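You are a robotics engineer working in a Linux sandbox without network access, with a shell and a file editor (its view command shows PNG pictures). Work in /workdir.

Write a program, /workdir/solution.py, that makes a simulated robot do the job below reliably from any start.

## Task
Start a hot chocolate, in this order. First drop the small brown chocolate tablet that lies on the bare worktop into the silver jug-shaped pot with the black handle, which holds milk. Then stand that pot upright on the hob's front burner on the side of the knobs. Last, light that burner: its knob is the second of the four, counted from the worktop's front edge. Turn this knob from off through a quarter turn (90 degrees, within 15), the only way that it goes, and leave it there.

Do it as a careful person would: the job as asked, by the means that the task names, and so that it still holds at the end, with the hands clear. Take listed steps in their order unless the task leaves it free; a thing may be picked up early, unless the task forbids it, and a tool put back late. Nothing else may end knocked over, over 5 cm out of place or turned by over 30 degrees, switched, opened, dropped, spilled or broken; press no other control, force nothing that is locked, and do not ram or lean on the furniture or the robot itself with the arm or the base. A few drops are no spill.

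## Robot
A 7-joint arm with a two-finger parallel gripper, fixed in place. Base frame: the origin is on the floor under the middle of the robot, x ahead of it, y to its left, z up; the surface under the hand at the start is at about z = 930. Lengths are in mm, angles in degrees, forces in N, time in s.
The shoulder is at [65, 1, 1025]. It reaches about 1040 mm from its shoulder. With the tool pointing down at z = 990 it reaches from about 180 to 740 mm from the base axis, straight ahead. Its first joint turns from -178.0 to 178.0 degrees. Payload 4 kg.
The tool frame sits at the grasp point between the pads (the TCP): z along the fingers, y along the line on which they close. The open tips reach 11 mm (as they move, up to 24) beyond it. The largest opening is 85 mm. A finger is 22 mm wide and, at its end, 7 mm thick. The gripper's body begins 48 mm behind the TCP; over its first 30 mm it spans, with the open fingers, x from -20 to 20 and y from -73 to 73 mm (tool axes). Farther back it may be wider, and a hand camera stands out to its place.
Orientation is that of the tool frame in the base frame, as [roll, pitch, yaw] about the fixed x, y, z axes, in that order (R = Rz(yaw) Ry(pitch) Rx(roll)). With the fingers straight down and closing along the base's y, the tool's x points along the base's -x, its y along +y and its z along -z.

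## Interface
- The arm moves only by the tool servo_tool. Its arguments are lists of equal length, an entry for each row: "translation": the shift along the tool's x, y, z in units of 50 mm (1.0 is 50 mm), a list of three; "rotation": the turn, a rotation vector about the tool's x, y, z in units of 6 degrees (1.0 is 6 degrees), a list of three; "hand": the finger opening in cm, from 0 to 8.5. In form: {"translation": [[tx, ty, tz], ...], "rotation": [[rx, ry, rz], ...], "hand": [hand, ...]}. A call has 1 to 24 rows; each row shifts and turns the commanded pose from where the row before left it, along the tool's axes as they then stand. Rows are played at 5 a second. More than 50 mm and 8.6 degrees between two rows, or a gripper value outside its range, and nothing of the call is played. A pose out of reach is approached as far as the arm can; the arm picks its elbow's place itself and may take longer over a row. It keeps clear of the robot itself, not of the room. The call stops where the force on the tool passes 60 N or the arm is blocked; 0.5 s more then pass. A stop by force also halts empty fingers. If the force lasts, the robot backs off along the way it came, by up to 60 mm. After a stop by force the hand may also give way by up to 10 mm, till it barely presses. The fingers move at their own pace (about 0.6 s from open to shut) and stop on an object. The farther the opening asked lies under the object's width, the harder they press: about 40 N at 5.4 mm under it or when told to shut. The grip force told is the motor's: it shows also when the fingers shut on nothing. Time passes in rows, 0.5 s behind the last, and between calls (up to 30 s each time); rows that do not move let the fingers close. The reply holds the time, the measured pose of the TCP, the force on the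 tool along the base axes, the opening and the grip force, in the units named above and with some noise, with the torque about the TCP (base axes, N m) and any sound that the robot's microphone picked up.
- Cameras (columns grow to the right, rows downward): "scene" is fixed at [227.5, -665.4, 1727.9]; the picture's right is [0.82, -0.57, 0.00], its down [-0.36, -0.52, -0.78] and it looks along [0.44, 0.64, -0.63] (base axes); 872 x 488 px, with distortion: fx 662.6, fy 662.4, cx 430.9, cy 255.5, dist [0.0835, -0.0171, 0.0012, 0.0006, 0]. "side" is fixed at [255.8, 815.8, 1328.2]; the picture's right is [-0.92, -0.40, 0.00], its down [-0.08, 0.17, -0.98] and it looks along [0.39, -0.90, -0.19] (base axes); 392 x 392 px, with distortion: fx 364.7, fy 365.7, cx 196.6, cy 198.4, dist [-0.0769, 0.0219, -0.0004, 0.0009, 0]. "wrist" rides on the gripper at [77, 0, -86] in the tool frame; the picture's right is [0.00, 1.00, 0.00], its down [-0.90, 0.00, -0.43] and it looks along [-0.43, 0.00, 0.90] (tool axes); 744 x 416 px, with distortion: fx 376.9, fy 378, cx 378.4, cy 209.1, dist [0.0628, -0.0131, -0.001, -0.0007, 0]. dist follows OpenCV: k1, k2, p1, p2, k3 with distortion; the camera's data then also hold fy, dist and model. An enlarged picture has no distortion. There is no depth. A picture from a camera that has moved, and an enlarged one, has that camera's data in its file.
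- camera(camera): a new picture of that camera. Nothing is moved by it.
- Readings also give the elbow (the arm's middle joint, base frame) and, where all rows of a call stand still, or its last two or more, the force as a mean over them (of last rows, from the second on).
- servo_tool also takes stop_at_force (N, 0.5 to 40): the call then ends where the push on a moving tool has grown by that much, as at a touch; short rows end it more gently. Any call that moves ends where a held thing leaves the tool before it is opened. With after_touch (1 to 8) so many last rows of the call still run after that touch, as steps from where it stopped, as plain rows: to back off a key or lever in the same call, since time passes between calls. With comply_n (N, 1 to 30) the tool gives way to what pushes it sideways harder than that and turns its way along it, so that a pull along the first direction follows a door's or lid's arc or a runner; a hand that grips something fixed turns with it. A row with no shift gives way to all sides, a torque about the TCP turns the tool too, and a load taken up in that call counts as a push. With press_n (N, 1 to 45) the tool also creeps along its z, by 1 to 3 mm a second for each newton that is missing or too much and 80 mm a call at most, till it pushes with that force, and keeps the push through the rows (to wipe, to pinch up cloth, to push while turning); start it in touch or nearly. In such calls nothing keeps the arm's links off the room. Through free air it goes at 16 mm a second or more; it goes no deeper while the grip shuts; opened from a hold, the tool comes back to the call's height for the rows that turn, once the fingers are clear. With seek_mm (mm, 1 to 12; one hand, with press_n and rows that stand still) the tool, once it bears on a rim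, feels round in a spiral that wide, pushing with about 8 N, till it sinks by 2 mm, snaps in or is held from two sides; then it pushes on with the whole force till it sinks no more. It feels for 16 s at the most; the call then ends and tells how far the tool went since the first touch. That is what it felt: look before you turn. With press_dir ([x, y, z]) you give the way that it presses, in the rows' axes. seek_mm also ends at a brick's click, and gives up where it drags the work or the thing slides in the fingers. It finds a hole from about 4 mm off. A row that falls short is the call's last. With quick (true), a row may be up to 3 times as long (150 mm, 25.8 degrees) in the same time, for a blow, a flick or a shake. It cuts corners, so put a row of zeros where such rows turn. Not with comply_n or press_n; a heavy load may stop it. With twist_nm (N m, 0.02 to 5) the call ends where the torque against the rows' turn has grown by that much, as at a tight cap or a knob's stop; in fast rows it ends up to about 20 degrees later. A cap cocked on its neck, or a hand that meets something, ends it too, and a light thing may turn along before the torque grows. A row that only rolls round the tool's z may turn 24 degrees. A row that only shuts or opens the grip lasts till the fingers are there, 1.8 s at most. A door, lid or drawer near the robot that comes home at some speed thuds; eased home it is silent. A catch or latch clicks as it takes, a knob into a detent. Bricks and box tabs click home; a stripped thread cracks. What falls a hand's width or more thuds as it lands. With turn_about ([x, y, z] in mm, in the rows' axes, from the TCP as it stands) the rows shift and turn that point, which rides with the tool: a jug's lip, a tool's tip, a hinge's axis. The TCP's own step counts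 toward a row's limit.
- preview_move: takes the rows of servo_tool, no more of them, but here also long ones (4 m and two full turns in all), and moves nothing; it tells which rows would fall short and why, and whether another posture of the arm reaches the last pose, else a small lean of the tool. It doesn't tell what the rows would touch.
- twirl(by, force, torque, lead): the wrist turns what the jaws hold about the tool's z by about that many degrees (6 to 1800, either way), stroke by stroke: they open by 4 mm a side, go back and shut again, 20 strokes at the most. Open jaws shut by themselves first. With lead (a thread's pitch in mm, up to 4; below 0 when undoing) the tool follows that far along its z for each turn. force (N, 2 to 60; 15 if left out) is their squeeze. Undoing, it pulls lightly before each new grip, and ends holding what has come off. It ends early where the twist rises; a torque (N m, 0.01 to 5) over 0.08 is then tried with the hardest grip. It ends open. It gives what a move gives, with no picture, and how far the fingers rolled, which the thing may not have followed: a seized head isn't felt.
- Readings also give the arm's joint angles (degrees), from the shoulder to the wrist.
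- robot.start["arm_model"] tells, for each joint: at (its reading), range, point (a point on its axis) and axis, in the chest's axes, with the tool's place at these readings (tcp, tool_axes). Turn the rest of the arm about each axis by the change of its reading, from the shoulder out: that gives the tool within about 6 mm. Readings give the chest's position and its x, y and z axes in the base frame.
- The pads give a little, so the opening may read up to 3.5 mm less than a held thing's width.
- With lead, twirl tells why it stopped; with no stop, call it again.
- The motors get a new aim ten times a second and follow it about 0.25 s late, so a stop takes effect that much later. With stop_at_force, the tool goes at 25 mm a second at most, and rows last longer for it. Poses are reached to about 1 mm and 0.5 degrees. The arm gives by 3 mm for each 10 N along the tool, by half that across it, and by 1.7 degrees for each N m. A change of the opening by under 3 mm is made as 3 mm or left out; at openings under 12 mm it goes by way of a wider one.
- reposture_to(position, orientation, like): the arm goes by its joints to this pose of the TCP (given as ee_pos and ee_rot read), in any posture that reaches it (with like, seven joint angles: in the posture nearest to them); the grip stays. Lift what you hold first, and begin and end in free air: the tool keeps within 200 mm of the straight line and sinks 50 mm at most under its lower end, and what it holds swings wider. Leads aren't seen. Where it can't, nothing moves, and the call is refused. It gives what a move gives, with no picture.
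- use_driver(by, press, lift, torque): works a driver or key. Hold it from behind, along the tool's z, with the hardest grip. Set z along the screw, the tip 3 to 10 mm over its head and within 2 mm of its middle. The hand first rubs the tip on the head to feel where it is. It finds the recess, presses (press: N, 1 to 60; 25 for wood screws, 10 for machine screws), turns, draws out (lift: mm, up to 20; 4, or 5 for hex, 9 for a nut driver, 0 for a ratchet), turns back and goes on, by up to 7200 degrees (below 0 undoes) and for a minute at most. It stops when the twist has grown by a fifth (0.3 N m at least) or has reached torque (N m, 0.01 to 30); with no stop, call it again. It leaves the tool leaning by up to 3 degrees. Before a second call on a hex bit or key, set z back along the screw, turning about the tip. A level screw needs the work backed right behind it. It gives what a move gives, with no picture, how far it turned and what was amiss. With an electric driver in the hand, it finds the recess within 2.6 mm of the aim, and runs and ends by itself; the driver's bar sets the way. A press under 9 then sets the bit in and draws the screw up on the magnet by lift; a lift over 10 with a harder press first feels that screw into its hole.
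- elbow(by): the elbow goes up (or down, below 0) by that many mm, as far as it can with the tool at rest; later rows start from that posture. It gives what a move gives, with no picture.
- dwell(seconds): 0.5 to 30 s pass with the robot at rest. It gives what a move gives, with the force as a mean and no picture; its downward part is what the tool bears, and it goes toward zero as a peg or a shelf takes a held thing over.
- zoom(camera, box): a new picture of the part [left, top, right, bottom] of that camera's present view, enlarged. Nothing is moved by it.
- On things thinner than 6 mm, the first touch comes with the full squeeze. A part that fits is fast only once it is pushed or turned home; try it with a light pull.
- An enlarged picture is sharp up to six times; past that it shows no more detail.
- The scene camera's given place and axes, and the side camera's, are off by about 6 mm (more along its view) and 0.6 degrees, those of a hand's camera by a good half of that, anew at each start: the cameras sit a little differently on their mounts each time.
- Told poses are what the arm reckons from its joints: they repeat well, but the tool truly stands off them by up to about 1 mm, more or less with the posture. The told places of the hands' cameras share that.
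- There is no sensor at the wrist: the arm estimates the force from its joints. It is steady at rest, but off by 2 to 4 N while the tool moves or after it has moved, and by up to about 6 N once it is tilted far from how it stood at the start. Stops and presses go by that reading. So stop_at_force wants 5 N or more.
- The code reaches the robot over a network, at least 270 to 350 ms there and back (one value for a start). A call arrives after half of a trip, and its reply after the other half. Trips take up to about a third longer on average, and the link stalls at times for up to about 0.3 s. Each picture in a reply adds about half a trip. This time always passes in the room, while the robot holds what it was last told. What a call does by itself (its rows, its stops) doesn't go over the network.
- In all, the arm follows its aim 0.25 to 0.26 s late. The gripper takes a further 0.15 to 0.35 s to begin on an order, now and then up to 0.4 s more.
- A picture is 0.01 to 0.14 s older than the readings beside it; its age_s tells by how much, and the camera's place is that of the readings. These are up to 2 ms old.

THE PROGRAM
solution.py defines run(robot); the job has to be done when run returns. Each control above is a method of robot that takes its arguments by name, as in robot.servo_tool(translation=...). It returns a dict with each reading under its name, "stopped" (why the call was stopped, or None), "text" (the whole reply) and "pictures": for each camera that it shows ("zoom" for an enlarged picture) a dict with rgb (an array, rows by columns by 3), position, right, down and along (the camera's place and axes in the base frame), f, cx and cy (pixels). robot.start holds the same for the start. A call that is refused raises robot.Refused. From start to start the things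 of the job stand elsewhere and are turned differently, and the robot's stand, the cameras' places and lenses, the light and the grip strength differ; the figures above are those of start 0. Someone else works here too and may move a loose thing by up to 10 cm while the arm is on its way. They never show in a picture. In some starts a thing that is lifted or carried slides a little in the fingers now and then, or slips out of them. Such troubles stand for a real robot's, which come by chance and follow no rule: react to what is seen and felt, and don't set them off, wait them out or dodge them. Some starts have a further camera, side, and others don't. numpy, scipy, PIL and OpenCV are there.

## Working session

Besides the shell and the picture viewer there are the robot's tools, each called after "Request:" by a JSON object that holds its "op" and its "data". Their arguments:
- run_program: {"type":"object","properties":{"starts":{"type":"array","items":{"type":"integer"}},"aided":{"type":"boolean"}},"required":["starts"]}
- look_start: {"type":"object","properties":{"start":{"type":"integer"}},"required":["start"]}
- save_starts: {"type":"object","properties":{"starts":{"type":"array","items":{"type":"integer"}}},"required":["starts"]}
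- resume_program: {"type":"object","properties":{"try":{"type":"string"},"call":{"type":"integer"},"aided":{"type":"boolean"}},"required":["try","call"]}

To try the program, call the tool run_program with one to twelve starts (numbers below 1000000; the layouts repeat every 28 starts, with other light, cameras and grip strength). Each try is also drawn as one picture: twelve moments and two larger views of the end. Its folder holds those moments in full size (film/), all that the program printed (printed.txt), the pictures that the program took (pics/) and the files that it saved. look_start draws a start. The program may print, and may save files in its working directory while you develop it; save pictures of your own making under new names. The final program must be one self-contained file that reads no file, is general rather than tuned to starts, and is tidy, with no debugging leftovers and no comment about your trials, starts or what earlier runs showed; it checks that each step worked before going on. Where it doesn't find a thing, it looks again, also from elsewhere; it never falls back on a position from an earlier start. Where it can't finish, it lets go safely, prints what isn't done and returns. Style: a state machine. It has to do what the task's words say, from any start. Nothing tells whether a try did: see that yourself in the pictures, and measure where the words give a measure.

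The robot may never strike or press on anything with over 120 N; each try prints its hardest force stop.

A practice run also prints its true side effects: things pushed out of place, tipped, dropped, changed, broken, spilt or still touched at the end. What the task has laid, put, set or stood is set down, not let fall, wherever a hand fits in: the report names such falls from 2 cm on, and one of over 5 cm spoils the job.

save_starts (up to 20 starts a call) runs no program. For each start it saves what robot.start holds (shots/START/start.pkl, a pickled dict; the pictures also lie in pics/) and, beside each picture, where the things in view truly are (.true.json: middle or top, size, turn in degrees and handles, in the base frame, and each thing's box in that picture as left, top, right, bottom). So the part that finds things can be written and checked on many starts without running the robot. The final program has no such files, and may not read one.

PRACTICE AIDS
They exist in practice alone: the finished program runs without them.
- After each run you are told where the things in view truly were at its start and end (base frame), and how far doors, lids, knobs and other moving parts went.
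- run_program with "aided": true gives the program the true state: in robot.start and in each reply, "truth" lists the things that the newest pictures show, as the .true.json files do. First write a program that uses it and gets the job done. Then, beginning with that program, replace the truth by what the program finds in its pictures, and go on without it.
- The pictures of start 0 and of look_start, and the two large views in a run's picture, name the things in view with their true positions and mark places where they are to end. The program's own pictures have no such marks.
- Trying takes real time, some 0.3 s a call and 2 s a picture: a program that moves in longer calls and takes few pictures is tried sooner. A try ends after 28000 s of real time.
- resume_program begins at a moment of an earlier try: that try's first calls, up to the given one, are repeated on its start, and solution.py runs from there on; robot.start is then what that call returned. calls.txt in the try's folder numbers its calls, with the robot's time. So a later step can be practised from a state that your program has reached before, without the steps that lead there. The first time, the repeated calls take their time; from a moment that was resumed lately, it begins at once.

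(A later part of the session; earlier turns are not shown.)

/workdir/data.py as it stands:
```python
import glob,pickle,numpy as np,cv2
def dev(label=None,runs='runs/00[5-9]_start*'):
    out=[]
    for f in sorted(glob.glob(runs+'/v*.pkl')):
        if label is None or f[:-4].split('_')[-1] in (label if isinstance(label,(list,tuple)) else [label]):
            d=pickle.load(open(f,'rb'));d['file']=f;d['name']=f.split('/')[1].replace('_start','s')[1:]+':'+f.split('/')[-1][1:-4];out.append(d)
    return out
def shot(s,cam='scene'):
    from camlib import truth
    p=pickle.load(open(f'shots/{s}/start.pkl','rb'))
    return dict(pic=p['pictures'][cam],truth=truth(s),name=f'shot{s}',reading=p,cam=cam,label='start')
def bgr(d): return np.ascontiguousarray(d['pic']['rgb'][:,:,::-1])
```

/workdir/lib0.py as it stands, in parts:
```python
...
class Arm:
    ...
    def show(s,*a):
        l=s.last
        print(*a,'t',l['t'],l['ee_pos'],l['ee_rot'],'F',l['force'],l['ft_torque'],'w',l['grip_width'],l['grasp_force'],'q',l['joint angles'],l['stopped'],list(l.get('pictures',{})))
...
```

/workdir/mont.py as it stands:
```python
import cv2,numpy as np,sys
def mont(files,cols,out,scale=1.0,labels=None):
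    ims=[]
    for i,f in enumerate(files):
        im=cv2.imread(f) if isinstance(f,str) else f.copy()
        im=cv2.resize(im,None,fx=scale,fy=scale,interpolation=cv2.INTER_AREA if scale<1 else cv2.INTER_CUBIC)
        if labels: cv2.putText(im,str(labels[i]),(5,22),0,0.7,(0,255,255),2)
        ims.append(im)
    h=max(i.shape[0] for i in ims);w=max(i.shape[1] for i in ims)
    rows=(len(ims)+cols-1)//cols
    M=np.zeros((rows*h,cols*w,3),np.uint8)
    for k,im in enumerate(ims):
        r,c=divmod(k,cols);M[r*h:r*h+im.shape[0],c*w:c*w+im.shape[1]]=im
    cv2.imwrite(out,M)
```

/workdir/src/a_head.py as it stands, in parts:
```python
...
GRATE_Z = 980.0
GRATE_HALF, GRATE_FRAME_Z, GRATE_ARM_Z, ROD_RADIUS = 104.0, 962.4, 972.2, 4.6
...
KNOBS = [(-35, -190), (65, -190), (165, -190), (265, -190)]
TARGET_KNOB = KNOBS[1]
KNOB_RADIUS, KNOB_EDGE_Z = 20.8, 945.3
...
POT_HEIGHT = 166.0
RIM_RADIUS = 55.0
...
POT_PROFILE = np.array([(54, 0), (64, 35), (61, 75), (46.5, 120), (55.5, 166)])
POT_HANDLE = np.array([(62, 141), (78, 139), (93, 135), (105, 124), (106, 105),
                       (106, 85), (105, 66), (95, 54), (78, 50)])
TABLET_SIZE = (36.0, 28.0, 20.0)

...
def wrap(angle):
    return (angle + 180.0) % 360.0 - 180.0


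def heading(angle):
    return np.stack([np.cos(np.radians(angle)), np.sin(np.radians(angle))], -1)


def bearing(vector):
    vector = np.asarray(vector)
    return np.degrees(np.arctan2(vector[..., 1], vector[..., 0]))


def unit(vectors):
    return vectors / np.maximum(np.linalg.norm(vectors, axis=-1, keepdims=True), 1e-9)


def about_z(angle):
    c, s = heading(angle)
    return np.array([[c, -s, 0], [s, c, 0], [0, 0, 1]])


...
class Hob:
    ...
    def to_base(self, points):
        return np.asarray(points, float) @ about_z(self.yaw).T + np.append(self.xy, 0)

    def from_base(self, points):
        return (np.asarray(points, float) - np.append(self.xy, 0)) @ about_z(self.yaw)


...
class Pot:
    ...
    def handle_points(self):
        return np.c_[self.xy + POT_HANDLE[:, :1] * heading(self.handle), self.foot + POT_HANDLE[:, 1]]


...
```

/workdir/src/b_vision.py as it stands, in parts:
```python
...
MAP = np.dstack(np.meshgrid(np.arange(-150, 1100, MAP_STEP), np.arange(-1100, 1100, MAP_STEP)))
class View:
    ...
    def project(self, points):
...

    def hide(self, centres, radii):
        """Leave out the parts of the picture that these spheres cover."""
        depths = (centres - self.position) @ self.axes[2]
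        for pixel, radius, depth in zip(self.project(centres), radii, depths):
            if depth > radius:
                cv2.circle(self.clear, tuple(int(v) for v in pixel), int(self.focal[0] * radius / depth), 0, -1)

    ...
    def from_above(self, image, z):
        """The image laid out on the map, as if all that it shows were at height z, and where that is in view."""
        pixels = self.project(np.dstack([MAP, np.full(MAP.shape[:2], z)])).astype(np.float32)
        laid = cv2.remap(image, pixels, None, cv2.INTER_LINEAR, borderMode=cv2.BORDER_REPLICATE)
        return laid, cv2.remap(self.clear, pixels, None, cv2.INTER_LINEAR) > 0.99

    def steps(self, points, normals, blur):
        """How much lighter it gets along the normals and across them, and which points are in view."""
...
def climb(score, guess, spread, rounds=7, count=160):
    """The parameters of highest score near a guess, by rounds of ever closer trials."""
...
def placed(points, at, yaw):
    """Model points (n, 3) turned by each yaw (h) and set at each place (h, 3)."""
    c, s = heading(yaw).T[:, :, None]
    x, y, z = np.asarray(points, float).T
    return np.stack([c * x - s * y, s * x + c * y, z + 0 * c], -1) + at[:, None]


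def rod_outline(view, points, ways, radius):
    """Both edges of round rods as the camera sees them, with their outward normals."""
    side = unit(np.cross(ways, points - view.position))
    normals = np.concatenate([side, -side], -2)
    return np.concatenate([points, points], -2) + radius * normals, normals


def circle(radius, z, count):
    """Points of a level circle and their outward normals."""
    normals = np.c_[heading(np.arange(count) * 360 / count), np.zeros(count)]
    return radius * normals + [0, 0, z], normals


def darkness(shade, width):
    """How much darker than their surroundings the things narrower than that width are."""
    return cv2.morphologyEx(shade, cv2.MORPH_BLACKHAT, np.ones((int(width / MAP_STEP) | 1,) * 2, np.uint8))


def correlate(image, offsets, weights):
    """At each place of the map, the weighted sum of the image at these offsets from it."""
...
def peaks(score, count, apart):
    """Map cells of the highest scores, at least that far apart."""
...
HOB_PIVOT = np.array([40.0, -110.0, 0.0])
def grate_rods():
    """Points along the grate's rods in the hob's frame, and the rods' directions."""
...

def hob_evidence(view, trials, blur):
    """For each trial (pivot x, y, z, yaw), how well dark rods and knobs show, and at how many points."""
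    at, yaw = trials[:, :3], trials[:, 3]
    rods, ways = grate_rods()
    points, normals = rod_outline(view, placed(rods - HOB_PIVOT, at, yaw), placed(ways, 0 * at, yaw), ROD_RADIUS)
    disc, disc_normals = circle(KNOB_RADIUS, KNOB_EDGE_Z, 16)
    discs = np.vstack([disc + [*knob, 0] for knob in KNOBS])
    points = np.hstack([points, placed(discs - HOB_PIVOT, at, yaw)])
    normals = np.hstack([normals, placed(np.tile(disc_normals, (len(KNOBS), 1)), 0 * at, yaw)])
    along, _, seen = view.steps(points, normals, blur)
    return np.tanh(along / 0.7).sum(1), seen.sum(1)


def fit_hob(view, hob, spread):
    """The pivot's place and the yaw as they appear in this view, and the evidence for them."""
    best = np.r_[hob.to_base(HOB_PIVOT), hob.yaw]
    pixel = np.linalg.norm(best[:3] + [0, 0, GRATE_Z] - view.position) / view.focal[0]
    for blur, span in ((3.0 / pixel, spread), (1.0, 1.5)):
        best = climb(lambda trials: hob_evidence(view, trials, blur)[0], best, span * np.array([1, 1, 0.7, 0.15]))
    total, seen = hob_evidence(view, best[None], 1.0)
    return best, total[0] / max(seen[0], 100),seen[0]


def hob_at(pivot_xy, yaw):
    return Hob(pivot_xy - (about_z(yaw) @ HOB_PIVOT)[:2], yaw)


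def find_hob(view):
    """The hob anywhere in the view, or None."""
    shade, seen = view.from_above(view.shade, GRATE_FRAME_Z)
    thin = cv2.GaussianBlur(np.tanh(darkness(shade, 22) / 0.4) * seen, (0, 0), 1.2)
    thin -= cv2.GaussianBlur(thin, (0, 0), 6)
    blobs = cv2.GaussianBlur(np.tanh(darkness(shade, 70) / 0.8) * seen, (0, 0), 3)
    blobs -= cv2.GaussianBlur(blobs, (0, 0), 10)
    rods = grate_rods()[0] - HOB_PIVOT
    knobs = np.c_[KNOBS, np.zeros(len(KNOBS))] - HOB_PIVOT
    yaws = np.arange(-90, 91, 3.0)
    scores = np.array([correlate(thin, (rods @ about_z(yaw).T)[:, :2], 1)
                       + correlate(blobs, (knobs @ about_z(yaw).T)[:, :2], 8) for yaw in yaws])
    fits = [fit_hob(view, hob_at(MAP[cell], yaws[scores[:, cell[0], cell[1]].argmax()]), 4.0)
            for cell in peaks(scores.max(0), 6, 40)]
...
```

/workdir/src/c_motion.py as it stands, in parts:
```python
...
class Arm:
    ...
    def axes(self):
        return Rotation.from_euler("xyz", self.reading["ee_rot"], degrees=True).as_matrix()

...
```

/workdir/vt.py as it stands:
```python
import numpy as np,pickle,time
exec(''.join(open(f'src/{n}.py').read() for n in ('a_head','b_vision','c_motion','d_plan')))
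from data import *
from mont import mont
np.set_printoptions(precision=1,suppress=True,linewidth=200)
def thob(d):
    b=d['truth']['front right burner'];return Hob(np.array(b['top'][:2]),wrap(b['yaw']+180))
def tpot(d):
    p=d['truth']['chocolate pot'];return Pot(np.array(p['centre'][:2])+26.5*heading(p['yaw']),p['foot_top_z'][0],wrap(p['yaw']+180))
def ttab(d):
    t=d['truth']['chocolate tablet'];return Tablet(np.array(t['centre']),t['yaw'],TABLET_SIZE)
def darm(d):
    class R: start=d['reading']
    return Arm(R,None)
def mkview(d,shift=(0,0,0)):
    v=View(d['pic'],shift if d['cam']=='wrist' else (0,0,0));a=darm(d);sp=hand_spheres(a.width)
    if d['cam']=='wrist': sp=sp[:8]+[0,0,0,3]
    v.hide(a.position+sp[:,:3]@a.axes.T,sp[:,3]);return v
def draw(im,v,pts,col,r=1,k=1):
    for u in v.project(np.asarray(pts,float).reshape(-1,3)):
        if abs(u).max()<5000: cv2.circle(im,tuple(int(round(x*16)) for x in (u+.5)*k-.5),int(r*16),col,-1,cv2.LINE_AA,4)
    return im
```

View /workdir/v/m.png

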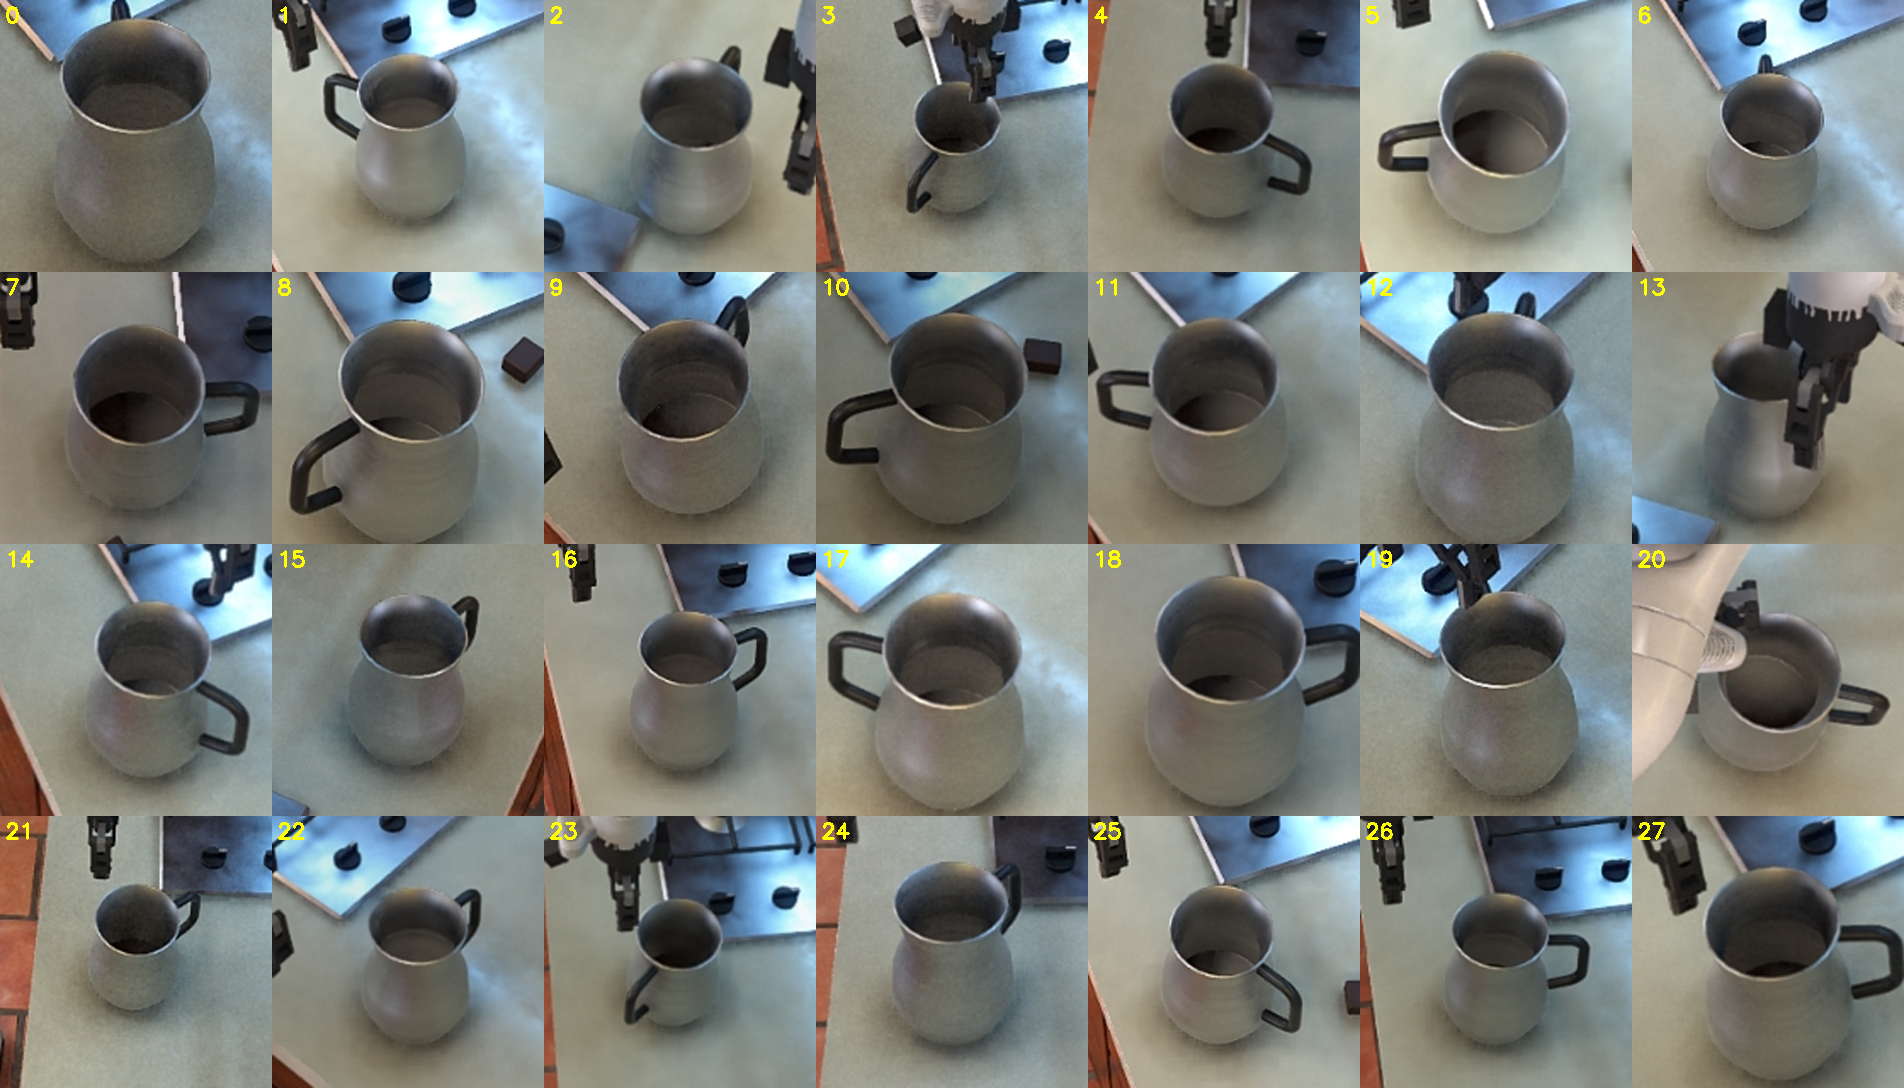

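View /workdir/v/m2.png

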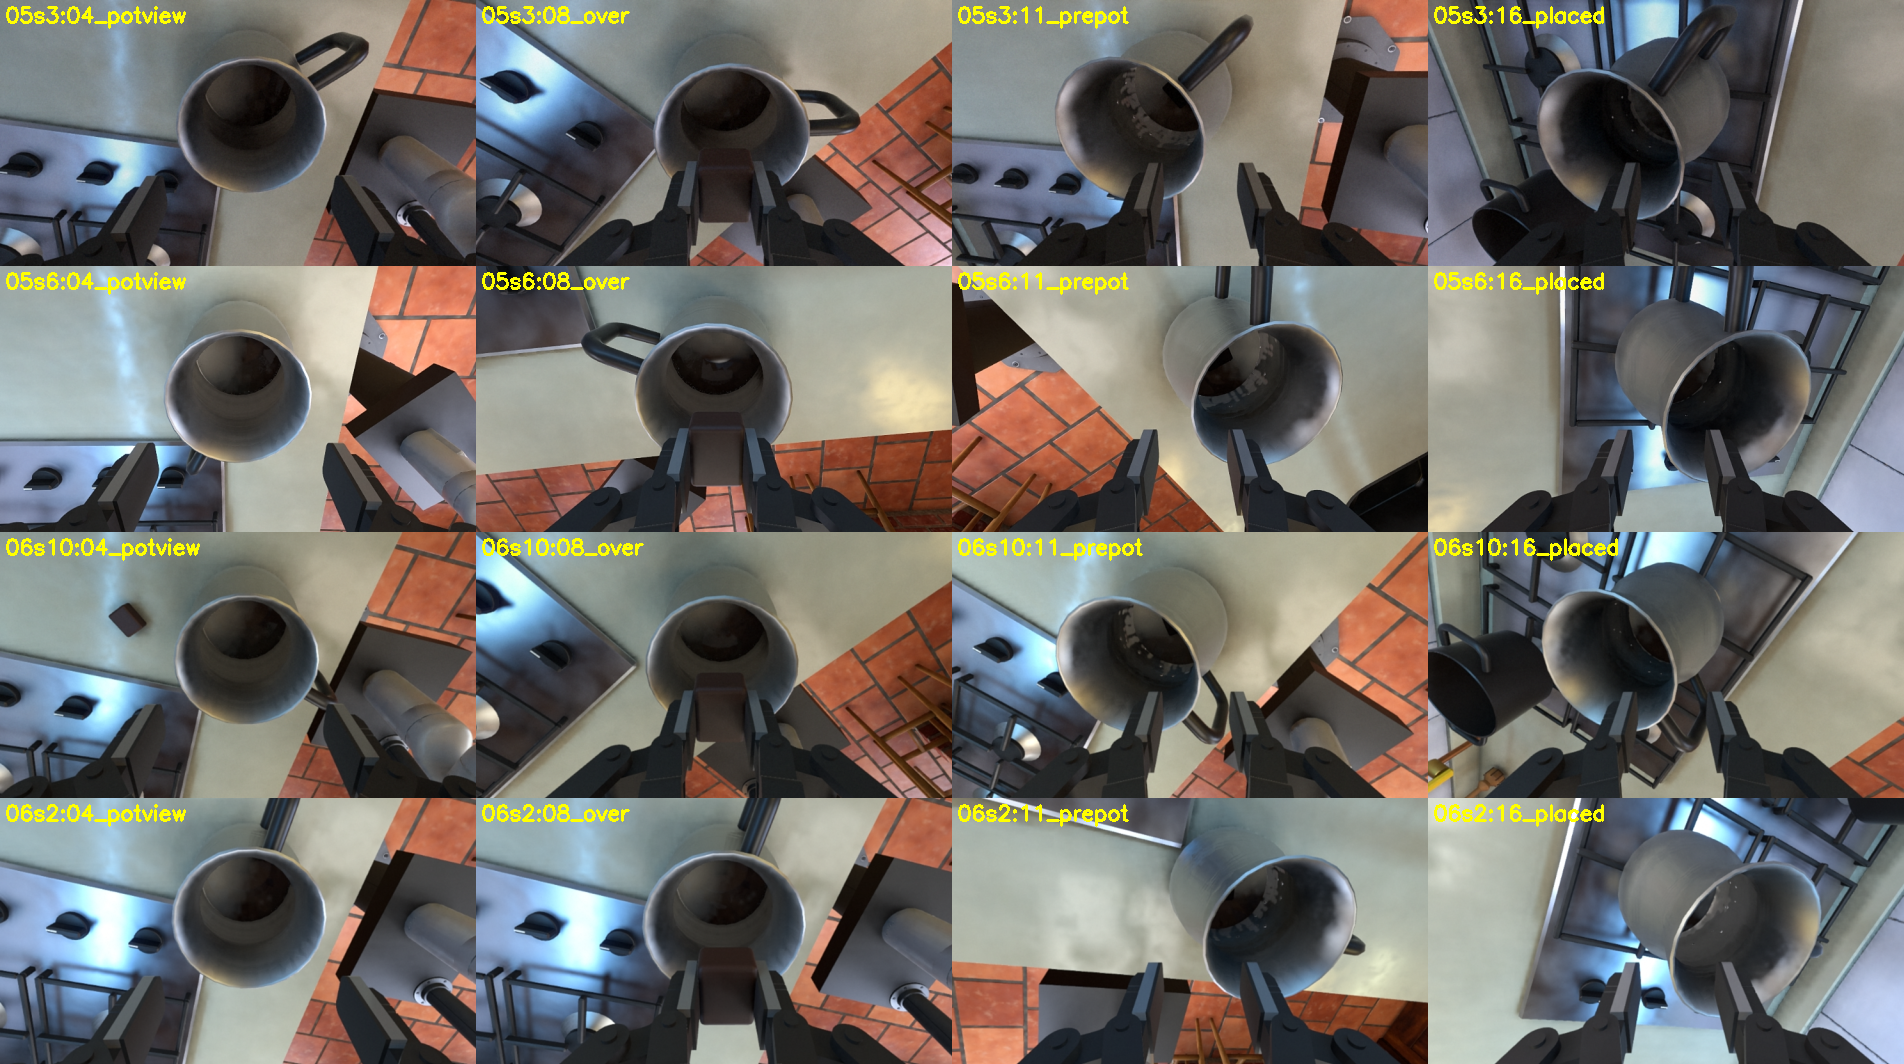

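```bash
cd /workdir && python - <<'E'
s=open('src/b_vision.py').read()
a=s.index("def hob_evidence")
s=s[:a]+'''def hob_evidence(view, trials, blur):
    """For each trial (x, y, z of the pivot, yaw), how well the outlines of dark rods and knobs show."""
    at, yaw = trials[:, :3], trials[:, 3]
    rods, ways = grate_rods()
    points, normals = rod_outline(view, placed(rods - HOB_PIVOT, at, yaw), placed(ways, 0 * at, yaw), ROD_RADIUS)
    disc, disc_normals = circle(KNOB_RADIUS, KNOB_EDGE_Z, 16)
    discs = np.vstack([disc + [*knob, 0] for knob in KNOBS])
    points = np.hstack([points, placed(discs - HOB_PIVOT, at, yaw)])
    normals = np.hstack([normals, placed(np.tile(disc_normals, (len(KNOBS), 1)), 0 * at, yaw)])
    return np.tanh(view.steps(points, normals, blur)[0] / 0.7).sum(1)


def fit_hob(view, guess, spread):
    """The pivot's place and the yaw as they appear in this view, followed by the evidence for them."""
    wide = view.pixels(3.0, guess[:3] + [0, 0, GRATE_Z])
    for blur, span in ((wide, spread), (1.0, 1.5)):
        guess = climb(lambda trials: hob_evidence(view, trials, blur), guess[:4], span * np.array([1, 1, 0.7, 0.15]))
    return np.append(guess, hob_evidence(view, guess[None], 1.0))


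def hob_guesses(view):
    """Places of the pivot and yaws where the view looks like a grate with a row of knobs."""
    shade, seen = view.from_above(view.shade, GRATE_FRAME_Z)
    thin = cv2.GaussianBlur(np.tanh(darkness(shade, 22) / 0.4) * seen, (0, 0), 1.2)
    thin -= cv2.GaussianBlur(thin, (0, 0), 6)
    blobs = cv2.GaussianBlur(np.tanh(darkness(shade, 70) / 0.8) * seen, (0, 0), 3)
    blobs -= cv2.GaussianBlur(blobs, (0, 0), 10)
    rods = grate_rods()[0] - HOB_PIVOT
    knobs = np.c_[KNOBS, np.zeros(len(KNOBS))] - HOB_PIVOT
    yaws = np.arange(-90, 91, 3.0)
    scores = np.array([correlate(thin, (rods @ about_z(yaw).T)[:, :2], 1)
                       + correlate(blobs, (knobs @ about_z(yaw).T)[:, :2], 8) for yaw in yaws])
    return [np.r_[MAP[cell], 0, yaws[scores[:, cell[0], cell[1]].argmax()]] for cell in peaks(scores.max(0), 6, 40)]


def hob_at(pivot_xy, yaw):
    return Hob(pivot_xy - (about_z(yaw) @ HOB_PIVOT)[:2], yaw)


def find_hob(view):
    """The hob anywhere in the view, or None."""
    fits = [fit_hob(view, guess, 4.0) for guess in hob_guesses(view)]
    best = max(fits, key=lambda fit: fit[4], default=np.zeros(5))
    view.dbg=best
    return hob_at(best[:2], best[3]) if best[4] > 50 else None


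def measure_hob(first, second):
    """The hob and the error of the hand camera's mount, from two views from opposite sides; or None."""
    fits = [fit_hob(first, guess, 4.0) for guess in hob_guesses(first)]
    pairs = [np.array([fit, fit_hob(second, fit, 6.0)]) for fit in fits]
    best = max(pairs, key=lambda pair: pair[:, 4].sum(), default=np.zeros((2, 5)))
    design = np.vstack([np.c_[np.eye(3)[:, :2], -view.axes.T] for view in (first, second)])
    solution = np.linalg.lstsq(design, best[:, :3].ravel(), rcond=None)[0]
    first.dbg=best,best[:, :3].ravel()-design@solution
    if best[:, 4].min() < 45 or np.linalg.norm(solution[2:]) > 20 or abs(best[0, 3] - best[1, 3]) > 2:
        return None
    return hob_at(solution[:2], best[:, 3].mean()), solution[2:]


# ---------------------------------------------------------------- finding the pot

def alignment(along, across):
    """Near 1 where there is an edge of the expected direction, 0 on average elsewhere."""
    return (along ** 2 - across ** 2) / (along ** 2 + across ** 2 + 0.08 ** 2)


def rim_evidence(view, mouths, blur):
    """For each place of the pot's mouth, how much of a rim shows round it."""
    ring, normals = circle(RIM_RADIUS, 0, 72)
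    along, across, seen = view.steps(mouths[:, None] + ring, normals, blur)
    strength = alignment(along, across) + 0.5 * np.tanh(np.abs(along) / 0.6)
    return strength.sum(1) / np.maximum(seen.sum(1), 0.55 * len(ring))


def fit_rim(view, mouth, spread):
    """The middle of the rim near a guess, and the evidence for it."""
    spread = np.array(spread, float)
    for blur, span in ((view.pixels(1.5, mouth), spread), (view.pixels(0.6, mouth), np.minimum(spread, 1.5))):
        mouth = climb(lambda trials: rim_evidence(view, trials, blur), mouth, span)
    return mouth, rim_evidence(view, mouth[None], blur)[0]


def find_rim(view, foot, allowed):
    """The place of a pot that stands at that height in the allowed part of the map, or None."""
    shade, seen = view.from_above(cv2.GaussianBlur(view.shade, (0, 0), 1.0), foot + POT_HEIGHT)
    gy, gx = np.gradient(cv2.GaussianBlur(shade, (0, 0), 0.6))
    weight = seen / (gx ** 2 + gy ** 2 + 0.03 ** 2)
    ring, normals = circle(RIM_RADIUS, 0, 120)
    cosine, sine = heading(2 * bearing(normals)).T
    score = (correlate((gx ** 2 - gy ** 2) * weight, ring[:, :2], cosine)
             + correlate(2 * gx * gy * weight, ring[:, :2], sine))
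    fits = [fit_rim(view, np.append(MAP[cell], foot + POT_HEIGHT), (3, 3, 0)) for cell in peaks(score * allowed, 5, 12)]
    mouth, evidence = max(fits, key=lambda fit: fit[1], default=(None, 0))
    view.dbg=sorted(fits,key=lambda f:-f[1])
    return mouth[:2] if evidence > 0.5 else None


def behind_pot(view, points, xy, foot):
    """Which of the points the pot's body hides."""
    path = points[..., None, :] + unit(view.position - points)[..., None, :] * np.arange(6, 220, 8)[:, None]
    radius = np.interp(path[..., 2] - foot, POT_PROFILE[:, 1], POT_PROFILE[:, 0], left=0, right=0)
    return np.any(np.linalg.norm(path[..., :2] - xy, axis=-1) < radius, axis=-1)


def find_handle(view, xy, foot):
    """The bearing at which a black handle shows on the pot, or None."""
    knots = np.c_[POT_HANDLE[:, 0], np.zeros(len(POT_HANDLE)), POT_HANDLE[:, 1]]
    model = np.vstack([np.linspace(a, b, 3, endpoint=False) for a, b in zip(knots, knots[1:])])
    angles = np.arange(-180, 180, 1.5)
    at = np.tile(np.append(xy, foot), (len(angles), 1))
    middles = placed(model, at, angles)
    points, normals = rod_outline(view, middles, placed(np.gradient(model, axis=0), 0 * at, angles), HANDLE_RADIUS)
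    along = view.steps(points, normals, view.pixels(1.6, at[0] + [0, 0, 120]))[0]
    both_edges = np.minimum(*np.split(np.tanh(along / 0.5), 2, axis=1))
    evidence = np.sum(np.maximum(both_edges, -0.1) * ~behind_pot(view, middles, xy, foot), axis=1)
    best = evidence.argmax()
    view.dbg2=evidence[best],evidence[np.abs(wrap(angles-angles[best]))>20].max()
    return angles[best]
'''
s=s.replace('''    def hide(self''','''    def pixels(self, length, at):
        """The size in the picture of a length at that place; never much under a pixel."""
        return max(round(length * self.focal[0] / np.linalg.norm(at - self.position), 1), 0.7)

    def hide(self''')
open('src/b_vision.py','w').write(s)
s=open('src/a_head.py').read()
s=s.replace('''TABLET_SIZE''','''HANDLE_RADIUS = 7.0
TABLET_SIZE''',1)
open('src/a_head.py','w').write(s)
E
cat > t5.py <<'E'
from vt import *
from multiprocessing import Pool
cv2.setNumThreads(1)
H=dev('hob')
def one(i):
    a,b=H[2*i],H[2*i+1];v=mkview(a);h,e=measure_hob(v,mkview(b));T=thob(a)
    k=h.to_base([*TARGET_KNOB,0])-T.to_base([*TARGET_KNOB,0])
    return a['name'].split(':')[0],e,(h.xy-T.xy),k[:2],round(wrap(h.yaw-T.yaw),2),v.dbg[0][:,4],v.dbg[1][[2,5]]
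with Pool() as p: R=p.map(one,range(len(H)//2))
for r in R: print(*r)
pickle.dump({r[0]:r[1] for r in R},open('shift.pkl','wb'))
E
python t5.py
cat > t6.py <<'E'
from vt import *
from multiprocessing import Pool
import sys
cv2.setNumThreads(1)
E=pickle.load(open('shift.pkl','rb'))
D=[shot(s) for s in range(40)] if sys.argv[1]=='shots' else dev(sys.argv[1].split(','))
def one(i):
    d=D[i];v=mkview(d,E.get(d['name'].split(':')[0],(0,0,0)));T=tpot(d);h=thob(d)
    m=h.from_base(np.dstack([MAP,0*MAP[...,0]]));allowed=(m[...,0]>-270)&(m[...,0]<350)
    xy=find_rim(v,T.foot,allowed);best=v.dbg[0];other=[f[1] for f in v.dbg if np.linalg.norm(f[0][:2]-T.xy)>45]
    a=find_handle(v,best[0][:2],T.foot)
    return d['name'],best[0][:2]-T.xy,round(best[1],2),round(max(other,default=0),2),'h',round(wrap(a-T.handle)),np.array(v.dbg2)
with Pool() as p: R=p.map(one,range(len(D)))
for a,b in zip(R[::2],R[1::2]+[()]): print(' '.join(map(str,a)).ljust(70),*b)
E
python t6.py shots; python t6.py potview,over,prepot,placed
```

```text
05s1 [-2.1  0.7 -2.6] [-0.6  0.5] [0.1 0.7] 0.21 [78.8 80.3] [-0.6  0.6]
05s3 [-3.4 -2.  -3. ] [-1.4 -0.7] [-0.9 -0.5] 0.16 [85.3 90.1] [-0.6  0.6]
05s6 [ 0.9 -1.9 -2.3] [-0.5 -1.4] [-0.7 -1.3] -0.06 [81.  86.2] [-0.2  0.2]
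05s7 [1.3 4.5 2.8] [-0.7 -0.6] [-0.2 -0.4] 0.15 [81.3 81.9] [ 0.1 -0.1]
06s1 [-2.1  0.7 -2.6] [-0.7  0.4] [0.  0.7] 0.21 [78.7 80.4] [-0.8  0.8]
06s10 [-1.1 -0.5 -7.2] [ 0.2 -0.4] [ 0.5 -0.4] 0.08 [84.2 89.3] [ 0.1 -0.1]
06s11 [-0.1  4.3 -2.1] [ 0.4 -1.3] [ 0.1 -1.4] -0.09 [81.3 86.2] [-0.4  0.4]
06s2 [-4.1 -0.   1.9] [-0.5 -0.2] [0.8 0.2] 0.38 [82.  85.2] [ 0.1 -0.1]
06s4 [3.6 1.5 0.7] [0.7 0.2] [ 0.1 -0. ] -0.18 [81.7 84.3] [-0.7  0.7]
06s5 [ 1.4 -1.8  1.2] [-0.  -0.8] [-0.1 -0.8] -0.04 [79.5 81.8] [ 0.4 -0.4]
06s8 [ 0.  -1.   2.8] [ 0.  -1.2] [ 0.1 -1.2] 0.01 [82.7 86.2] [-0.4  0.4]
06s9 [ 3.3 -3.7 -2.5] [ 0.1 -1.2] [ 0.5 -1.1] 0.11 [84.7 86.6] [-1.  1.]
shot0 [ 7.  11.6] 1.05 0.66 h 0 [4.7 2.3]                              shot1 [ 8.2 17.3] 1.07 0.74 h -2 [21.1  2.5]
shot2 [-9.7 -5.8] 1.05 0.68 h 176 [1.8 0.2]                            shot3 [ 1.3 -4.3] 1.17 0.73 h 0 [9.3 1.9]
shot4 [-6.6  3.6] 1.24 0.9 h 1 [16.4  1.1]                             shot5 [2.9 2.2] 1.1 0.75 h -2 [18.5  1.1]
shot6 [-7.2 -0.3] 1.17 0.76 h 1 [7.2 0.3]                              shot7 [-0.1 -1.3] 1.17 0.79 h 3 [14.   1.2]
shot8 [-5.8 -6. ] 1.06 0.74 h -2 [12.2  3.3]                           shot9 [ 3.6 -2.5] 1.02 0.8 h 1 [7.8 1. ]
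shot10 [1.  1.1] 1.18 0.63 h -3 [18.   2.2]                            shot11 [-3.4  8.6] 1.03 0.76 h -3 [19.7  2.1]
shot12 [-2.5 -3.7] 1.04 0.6 h 1 [6.6 1.1]                              shot13 [124.6 448.4] 0.82 0.82 h 34 [3.  2.4]
shot14 [12.4 -2.8] 0.98 0.67 h 2 [15.1  3.2]                           shot15 [14.2 -4.9] 1.06 0.74 h 2 [5.8 0.1]
shot16 [5.8 0.8] 1.03 0.75 h 2 [20.3  2.4]                             shot17 [-4.8 -4.2] 1.07 0.69 h -2 [21.4  1.6]
shot18 [3.3 1.2] 1.14 0.64 h 3 [19.   1.1]                             shot19 [ 7.7 -5.1] 1.06 0.63 h -18 [3.3 0.9]
shot20 [142.3 314.4] 0.83 0.83 h 142 [6.4 4.4]                         shot21 [-4.3 16.7] 1.15 0.84 h 3 [14.6  1.3]
shot22 [ 2.8 -9.2] 0.84 0.76 h 2 [10.2  1.4]                           shot23 [-8.2 -4.4] 1.12 0.78 h -1 [9.7 4.4]
shot24 [-1.1 17.3] 1.14 0.65 h 1 [10.   1.2]                           shot25 [-8.5 -2.2] 1.1 0.78 h 1 [12.   1.7]
shot26 [-2.3 -8.1] 0.91 0.73 h 3 [20.2  3.2]                           shot27 [  2.1 -10.2] 1.01 0.69 h 4 [14.9  3.5]
shot28 [  6.3 -13.9] 0.87 0.79 h -39 [1.5 1.1]                         shot29 [-1.1 15.6] 0.98 0.75 h -1 [19.2  1. ]
shot30 [ 4.6 -3.5] 1.13 0.84 h 0 [9.6 3.8]                             shot31 [143.4 453.5] 0.87 0.87 h 95 [4.8 4.5]
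shot32 [-8.4 -1.3] 1.2 0.67 h 2 [15.  1.]                              shot33 [-11.1  -9.6] 1.1 0.7 h -3 [21.1  2.6]
shot34 [ 5.2 -2.5] 1.07 0.66 h -46 [2.9 0.8]                           shot35 [2.2 2.6] 1.18 0.8 h 2 [9.2 5.2]
shot36 [-3.5 -2.6] 1.04 0.77 h -2 [11.4  2.8]                          shot37 [16.  5.] 1.09 0.76 h -4 [22.6  1.6]
shot38 [-24.4   7.2] 1.02 0.61 h -4 [20.4  3.6]                        shot39 [-6.  -5.5] 0.8 0.71 h -3 [22.4  3.3]
05s1:04_potview [-3.   1.9] 0.79 0 h 0 [3.9 0.2]                       05s3:04_potview [-2.5 -4.6] 0.88 0 h -2 [14.4  1.6]
05s3:08_over [-3.5 -0.3] 0.92 0.42 h 0 [14.7  0.7]                     05s3:11_prepot [-5.  -4.2] 0.79 0.2 h 0 [9.8 1.6]
05s3:16_placed [-3.8 -5. ] 1.06 0.51 h 42 [5.3 3.2]                    05s6:04_potview [ 1.3 -0.2] 0.79 0 h -2 [2.5 0.3]
05s6:08_over [ 2.9 -0.1] 0.94 0.34 h 2 [15.1  0.6]                     05s6:11_prepot [3.7 1.8] 0.88 0.24 h -2 [5.3 0.9]
05s6:16_placed [1.3 4.5] 0.99 0.38 h 60 [3.6 3.2]                      05s7:04_potview [ 3.2 -0.7] 0.92 0 h 2 [14.8  3. ]
05s7:08_over [1.4 1.9] 1.08 0.48 h 0 [15.2  1.5]                       05s7:11_prepot [ 2.2 -0.1] 0.94 0.23 h 2 [1.7 1.6]
05s7:16_placed [1.3 0.7] 1.1 0.54 h -110 [2.4 2.4]                     06s1:04_potview [-3.1  1.8] 0.78 0 h 0 [4.  0.2]
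06s10:04_potview [-2.5 -0.8] 0.79 0 h -2 [2.  1.3]                     06s10:08_over [-4.3  2. ] 0.83 0.56 h 22 [0.4 0.1]
06s10:11_prepot [-3.4 -1.5] 0.94 0.37 h -4 [10.6  1.8]                 06s10:16_placed [-3.7 -0.5] 1.08 0.58 h -132 [3.8 3. ]
06s11:04_potview [-3.2  0.2] 0.82 0 h 0 [1.3 1.1]                      06s2:04_potview [ 0.5 -3.6] 0.89 0 h 128 [3.4 2.7]
06s2:08_over [ 0.1 -3.7] 0.96 0 h 126 [3.3 2.8]                        06s2:11_prepot [ 0.8 -1.4] 0.96 0 h -142 [0.6 0.5]
06s2:16_placed [ 1.3 -0.2] 0.91 0 h 163 [2.7 1.3]                      06s4:04_potview [ 2.4 -2.2] 0.76 0 h 2 [16.6  1.5]
06s4:08_over [0.6 0.9] 0.88 0.3 h 1 [14.2  1. ]                        06s4:11_prepot [ 0.6 -1.4] 0.85 0.27 h 2 [2.3 0.9]
06s4:16_placed [ 1.5 -0.9] 1.03 0.47 h -158 [2.8 2.4]                  06s5:04_potview [-4.1 -1. ] 0.73 0 h -3 [3.5 1.5]
06s5:08_over [-5.3  0.7] 0.81 0.38 h -122 [0.5 0.1]                    06s5:11_prepot [-3.9 -2.4] 0.91 0.33 h -3 [8.  1.6]
06s5:16_placed [-3.1 -0.5] 1.07 0.42 h -29 [2.3 2.2]                   06s8:04_potview [-3.  -3.3] 0.78 0 h -2 [11.3  2.2]
06s8:08_over [-2.2 -2.4] 0.96 0.48 h -40 [1.5 0.1]                     06s8:11_prepot [-3.6 -4. ] 0.93 0.34 h -4 [7.4 2.7]
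06s8:16_placed [-3.4 -2. ] 1.11 0.53 h 142 [2.8 2. ]                   06s9:04_potview [ 3.2 -1.3] 0.87 0 h 2 [12.2  0.4]
```

```bash
cd /workdir && cat > t7.py <<'E'
from vt import *
E=pickle.load(open('shift.pkl','rb'))
D=dev(['potview','over','prepot']);out=[];err=[]
for d in D:
    v=mkview(d,E[d['name'].split(':')[0]]);T=tpot(d);m,q=fit_rim(v,T.mouth,(3,3,0));m3,q3=fit_rim(v,m,(2,2,3))
    err.append(np.r_[(m[:2]-T.xy)@about_z(T.handle)[:2,:2],m3[2]-T.mouth[2]])
    if d['name'] in('06s2:04_potview','05s7:11_prepot','06s5:04_potview','06s4:04_potview','06s4:11_prepot','05s3:08_over'):
        im=cv2.resize(bgr(d),None,fx=1.27,fy=1.27);draw(im,v,m+circle(RIM_RADIUS,0,48)[0],(0,255,0),1.2,1.27)
        P=Pot(m[:2],T.foot,T.handle).handle_points();draw(im,v,rod_outline(v,P,np.gradient(P,axis=0),7)[0],(0,255,255),1.5,1.27);out.append(im)
print(np.mean(err,0),np.std(err,0));mont(out,2,'v/m.png')
print(D[0]['truth']['chocolate pot'])
E
python t7.py
```

```text
[ 3.   0.7 -7.1] [1.4 1.5 3.1]
{'name': 'chocolate pot', 'centre': [454.0, -136.0, 1013.0], 'size': [179.0, 126.0, 166.0], 'yaw': -53.0, 'tilt': 0, 'foot_top_z': [930.0, 1096.0], 'handles': [[406.0, -73.0, 1040.0]]}
```

View /workdir/v/m.png

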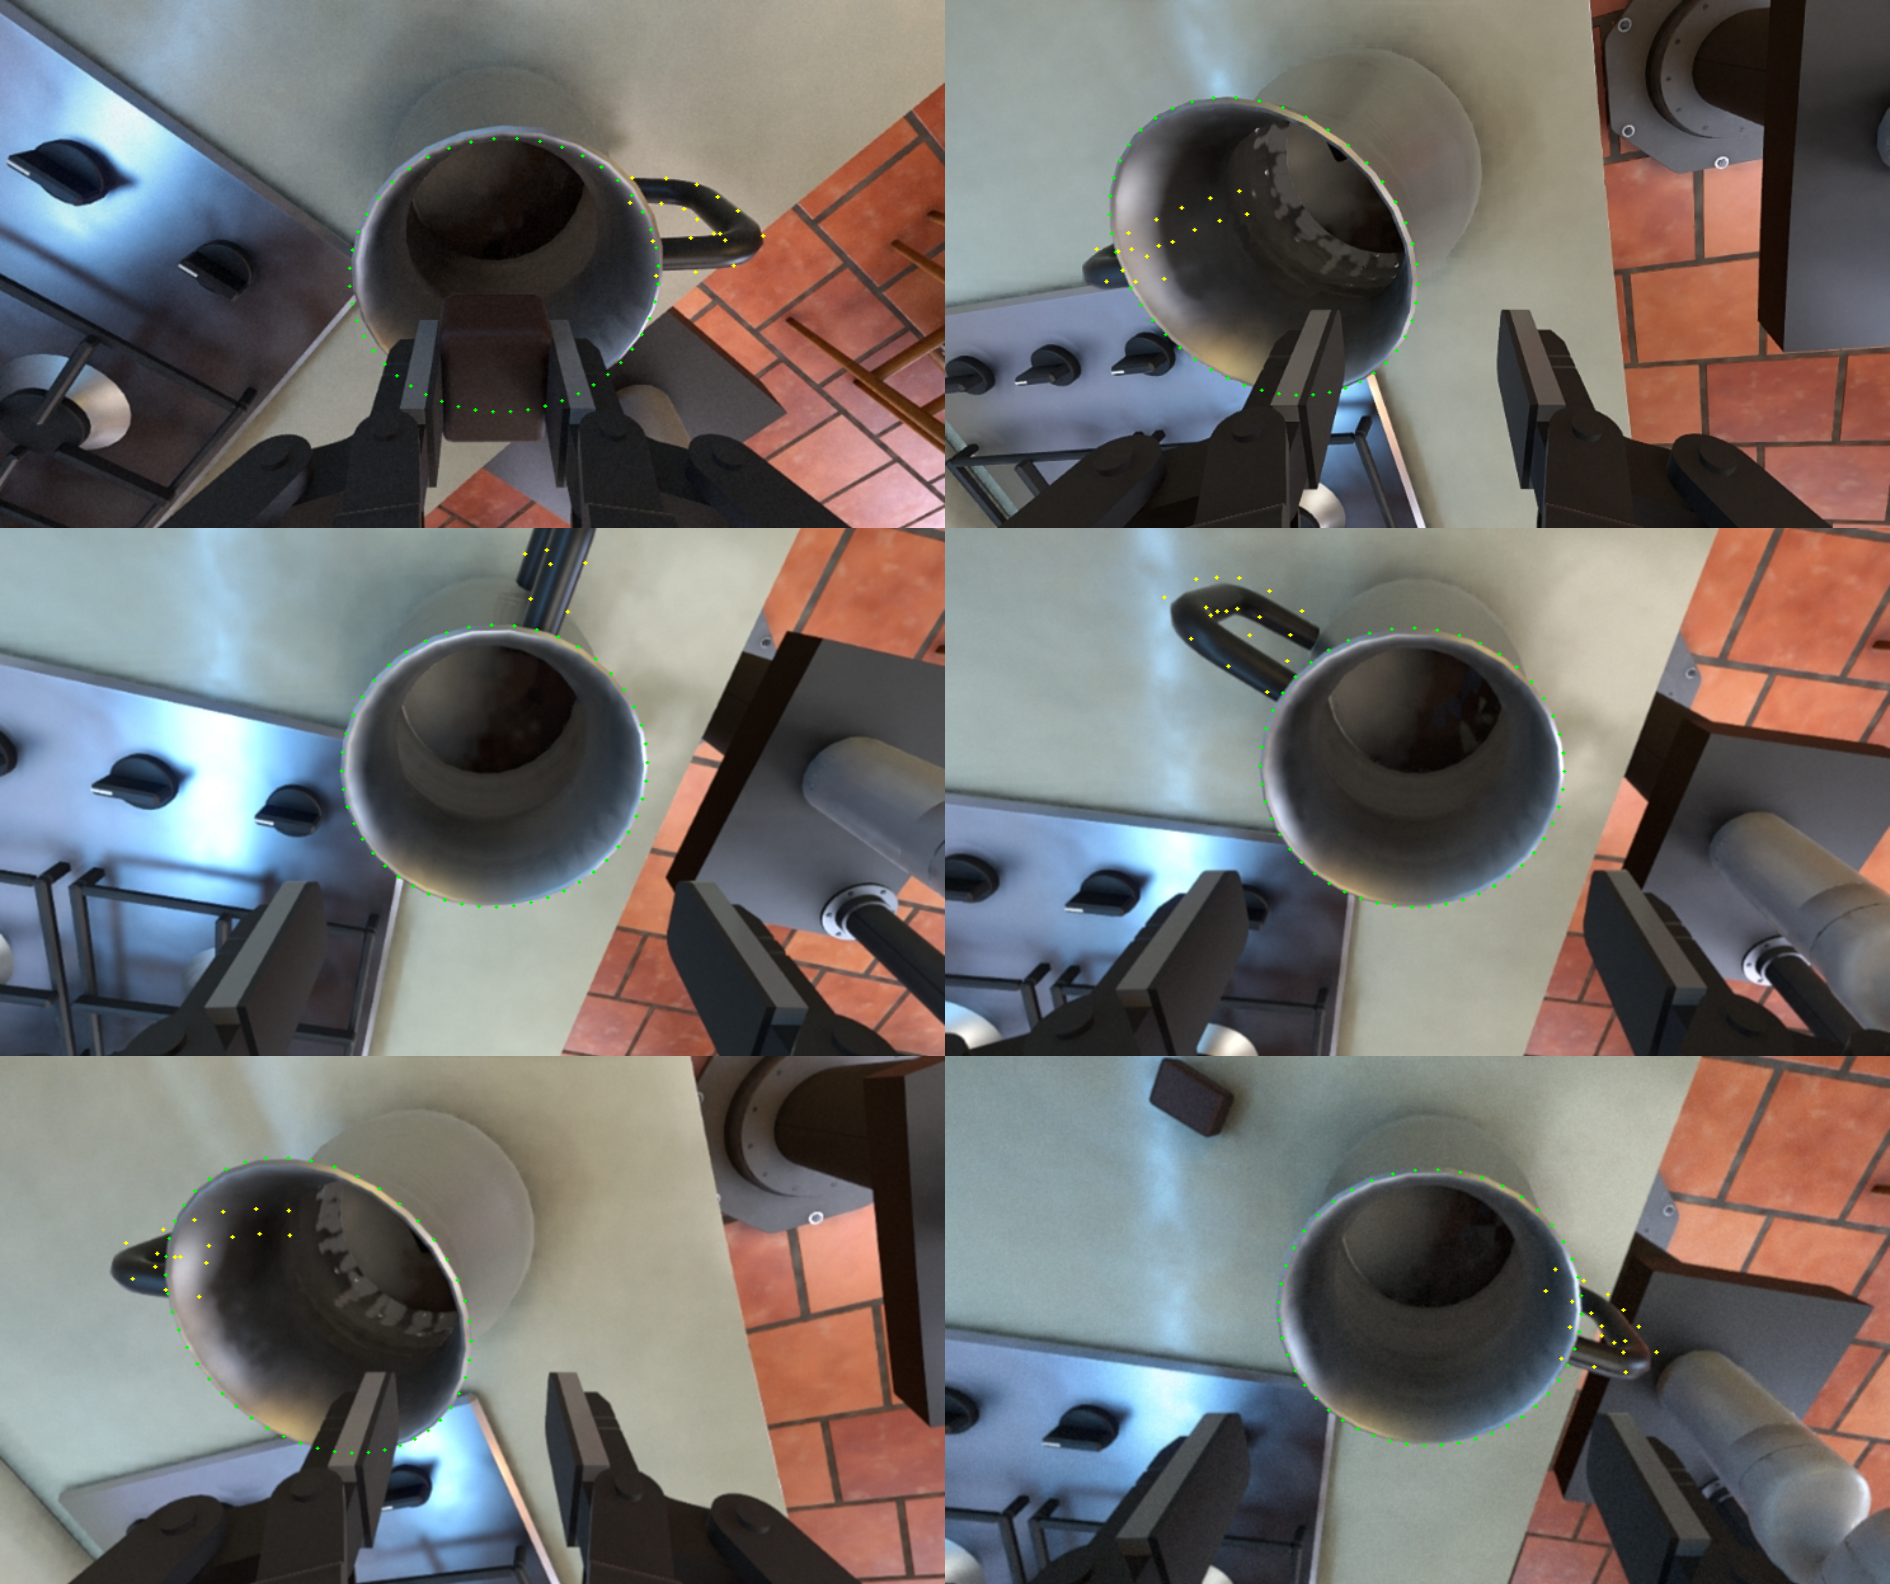

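```bash
cd /workdir && cat > t8.py <<'E'
from vt import *
E=pickle.load(open('shift.pkl','rb'))
D=dev(['potview','over','prepot','placed','gripped']);out=[]
for d in D[::4]:
    v=mkview(d,E[d['name'].split(':')[0]]);T=tpot(d);c=T.xy+2.5*heading(T.handle)
    A=np.arange(0,360,.4)+T.handle;R=np.arange(44,62,.2)
    P=np.dstack([c+R[:,None,None]*heading(A)[None],np.full((len(R),len(A)),T.foot+166)]);uv=v.project(P).astype(np.float32)
    im=cv2.remap(bgr(d),uv,None,cv2.INTER_CUBIC)
    for r in(50,55,60): im[int(round((r-44)/.2)),::6]=(0,255,255)
    cv2.putText(im,d['name'],(3,14),0,.5,(0,255,0),1);out.append(im)
mont(out,2,'v/m.png')
E
python t8.py
```

```text
(no output)
```

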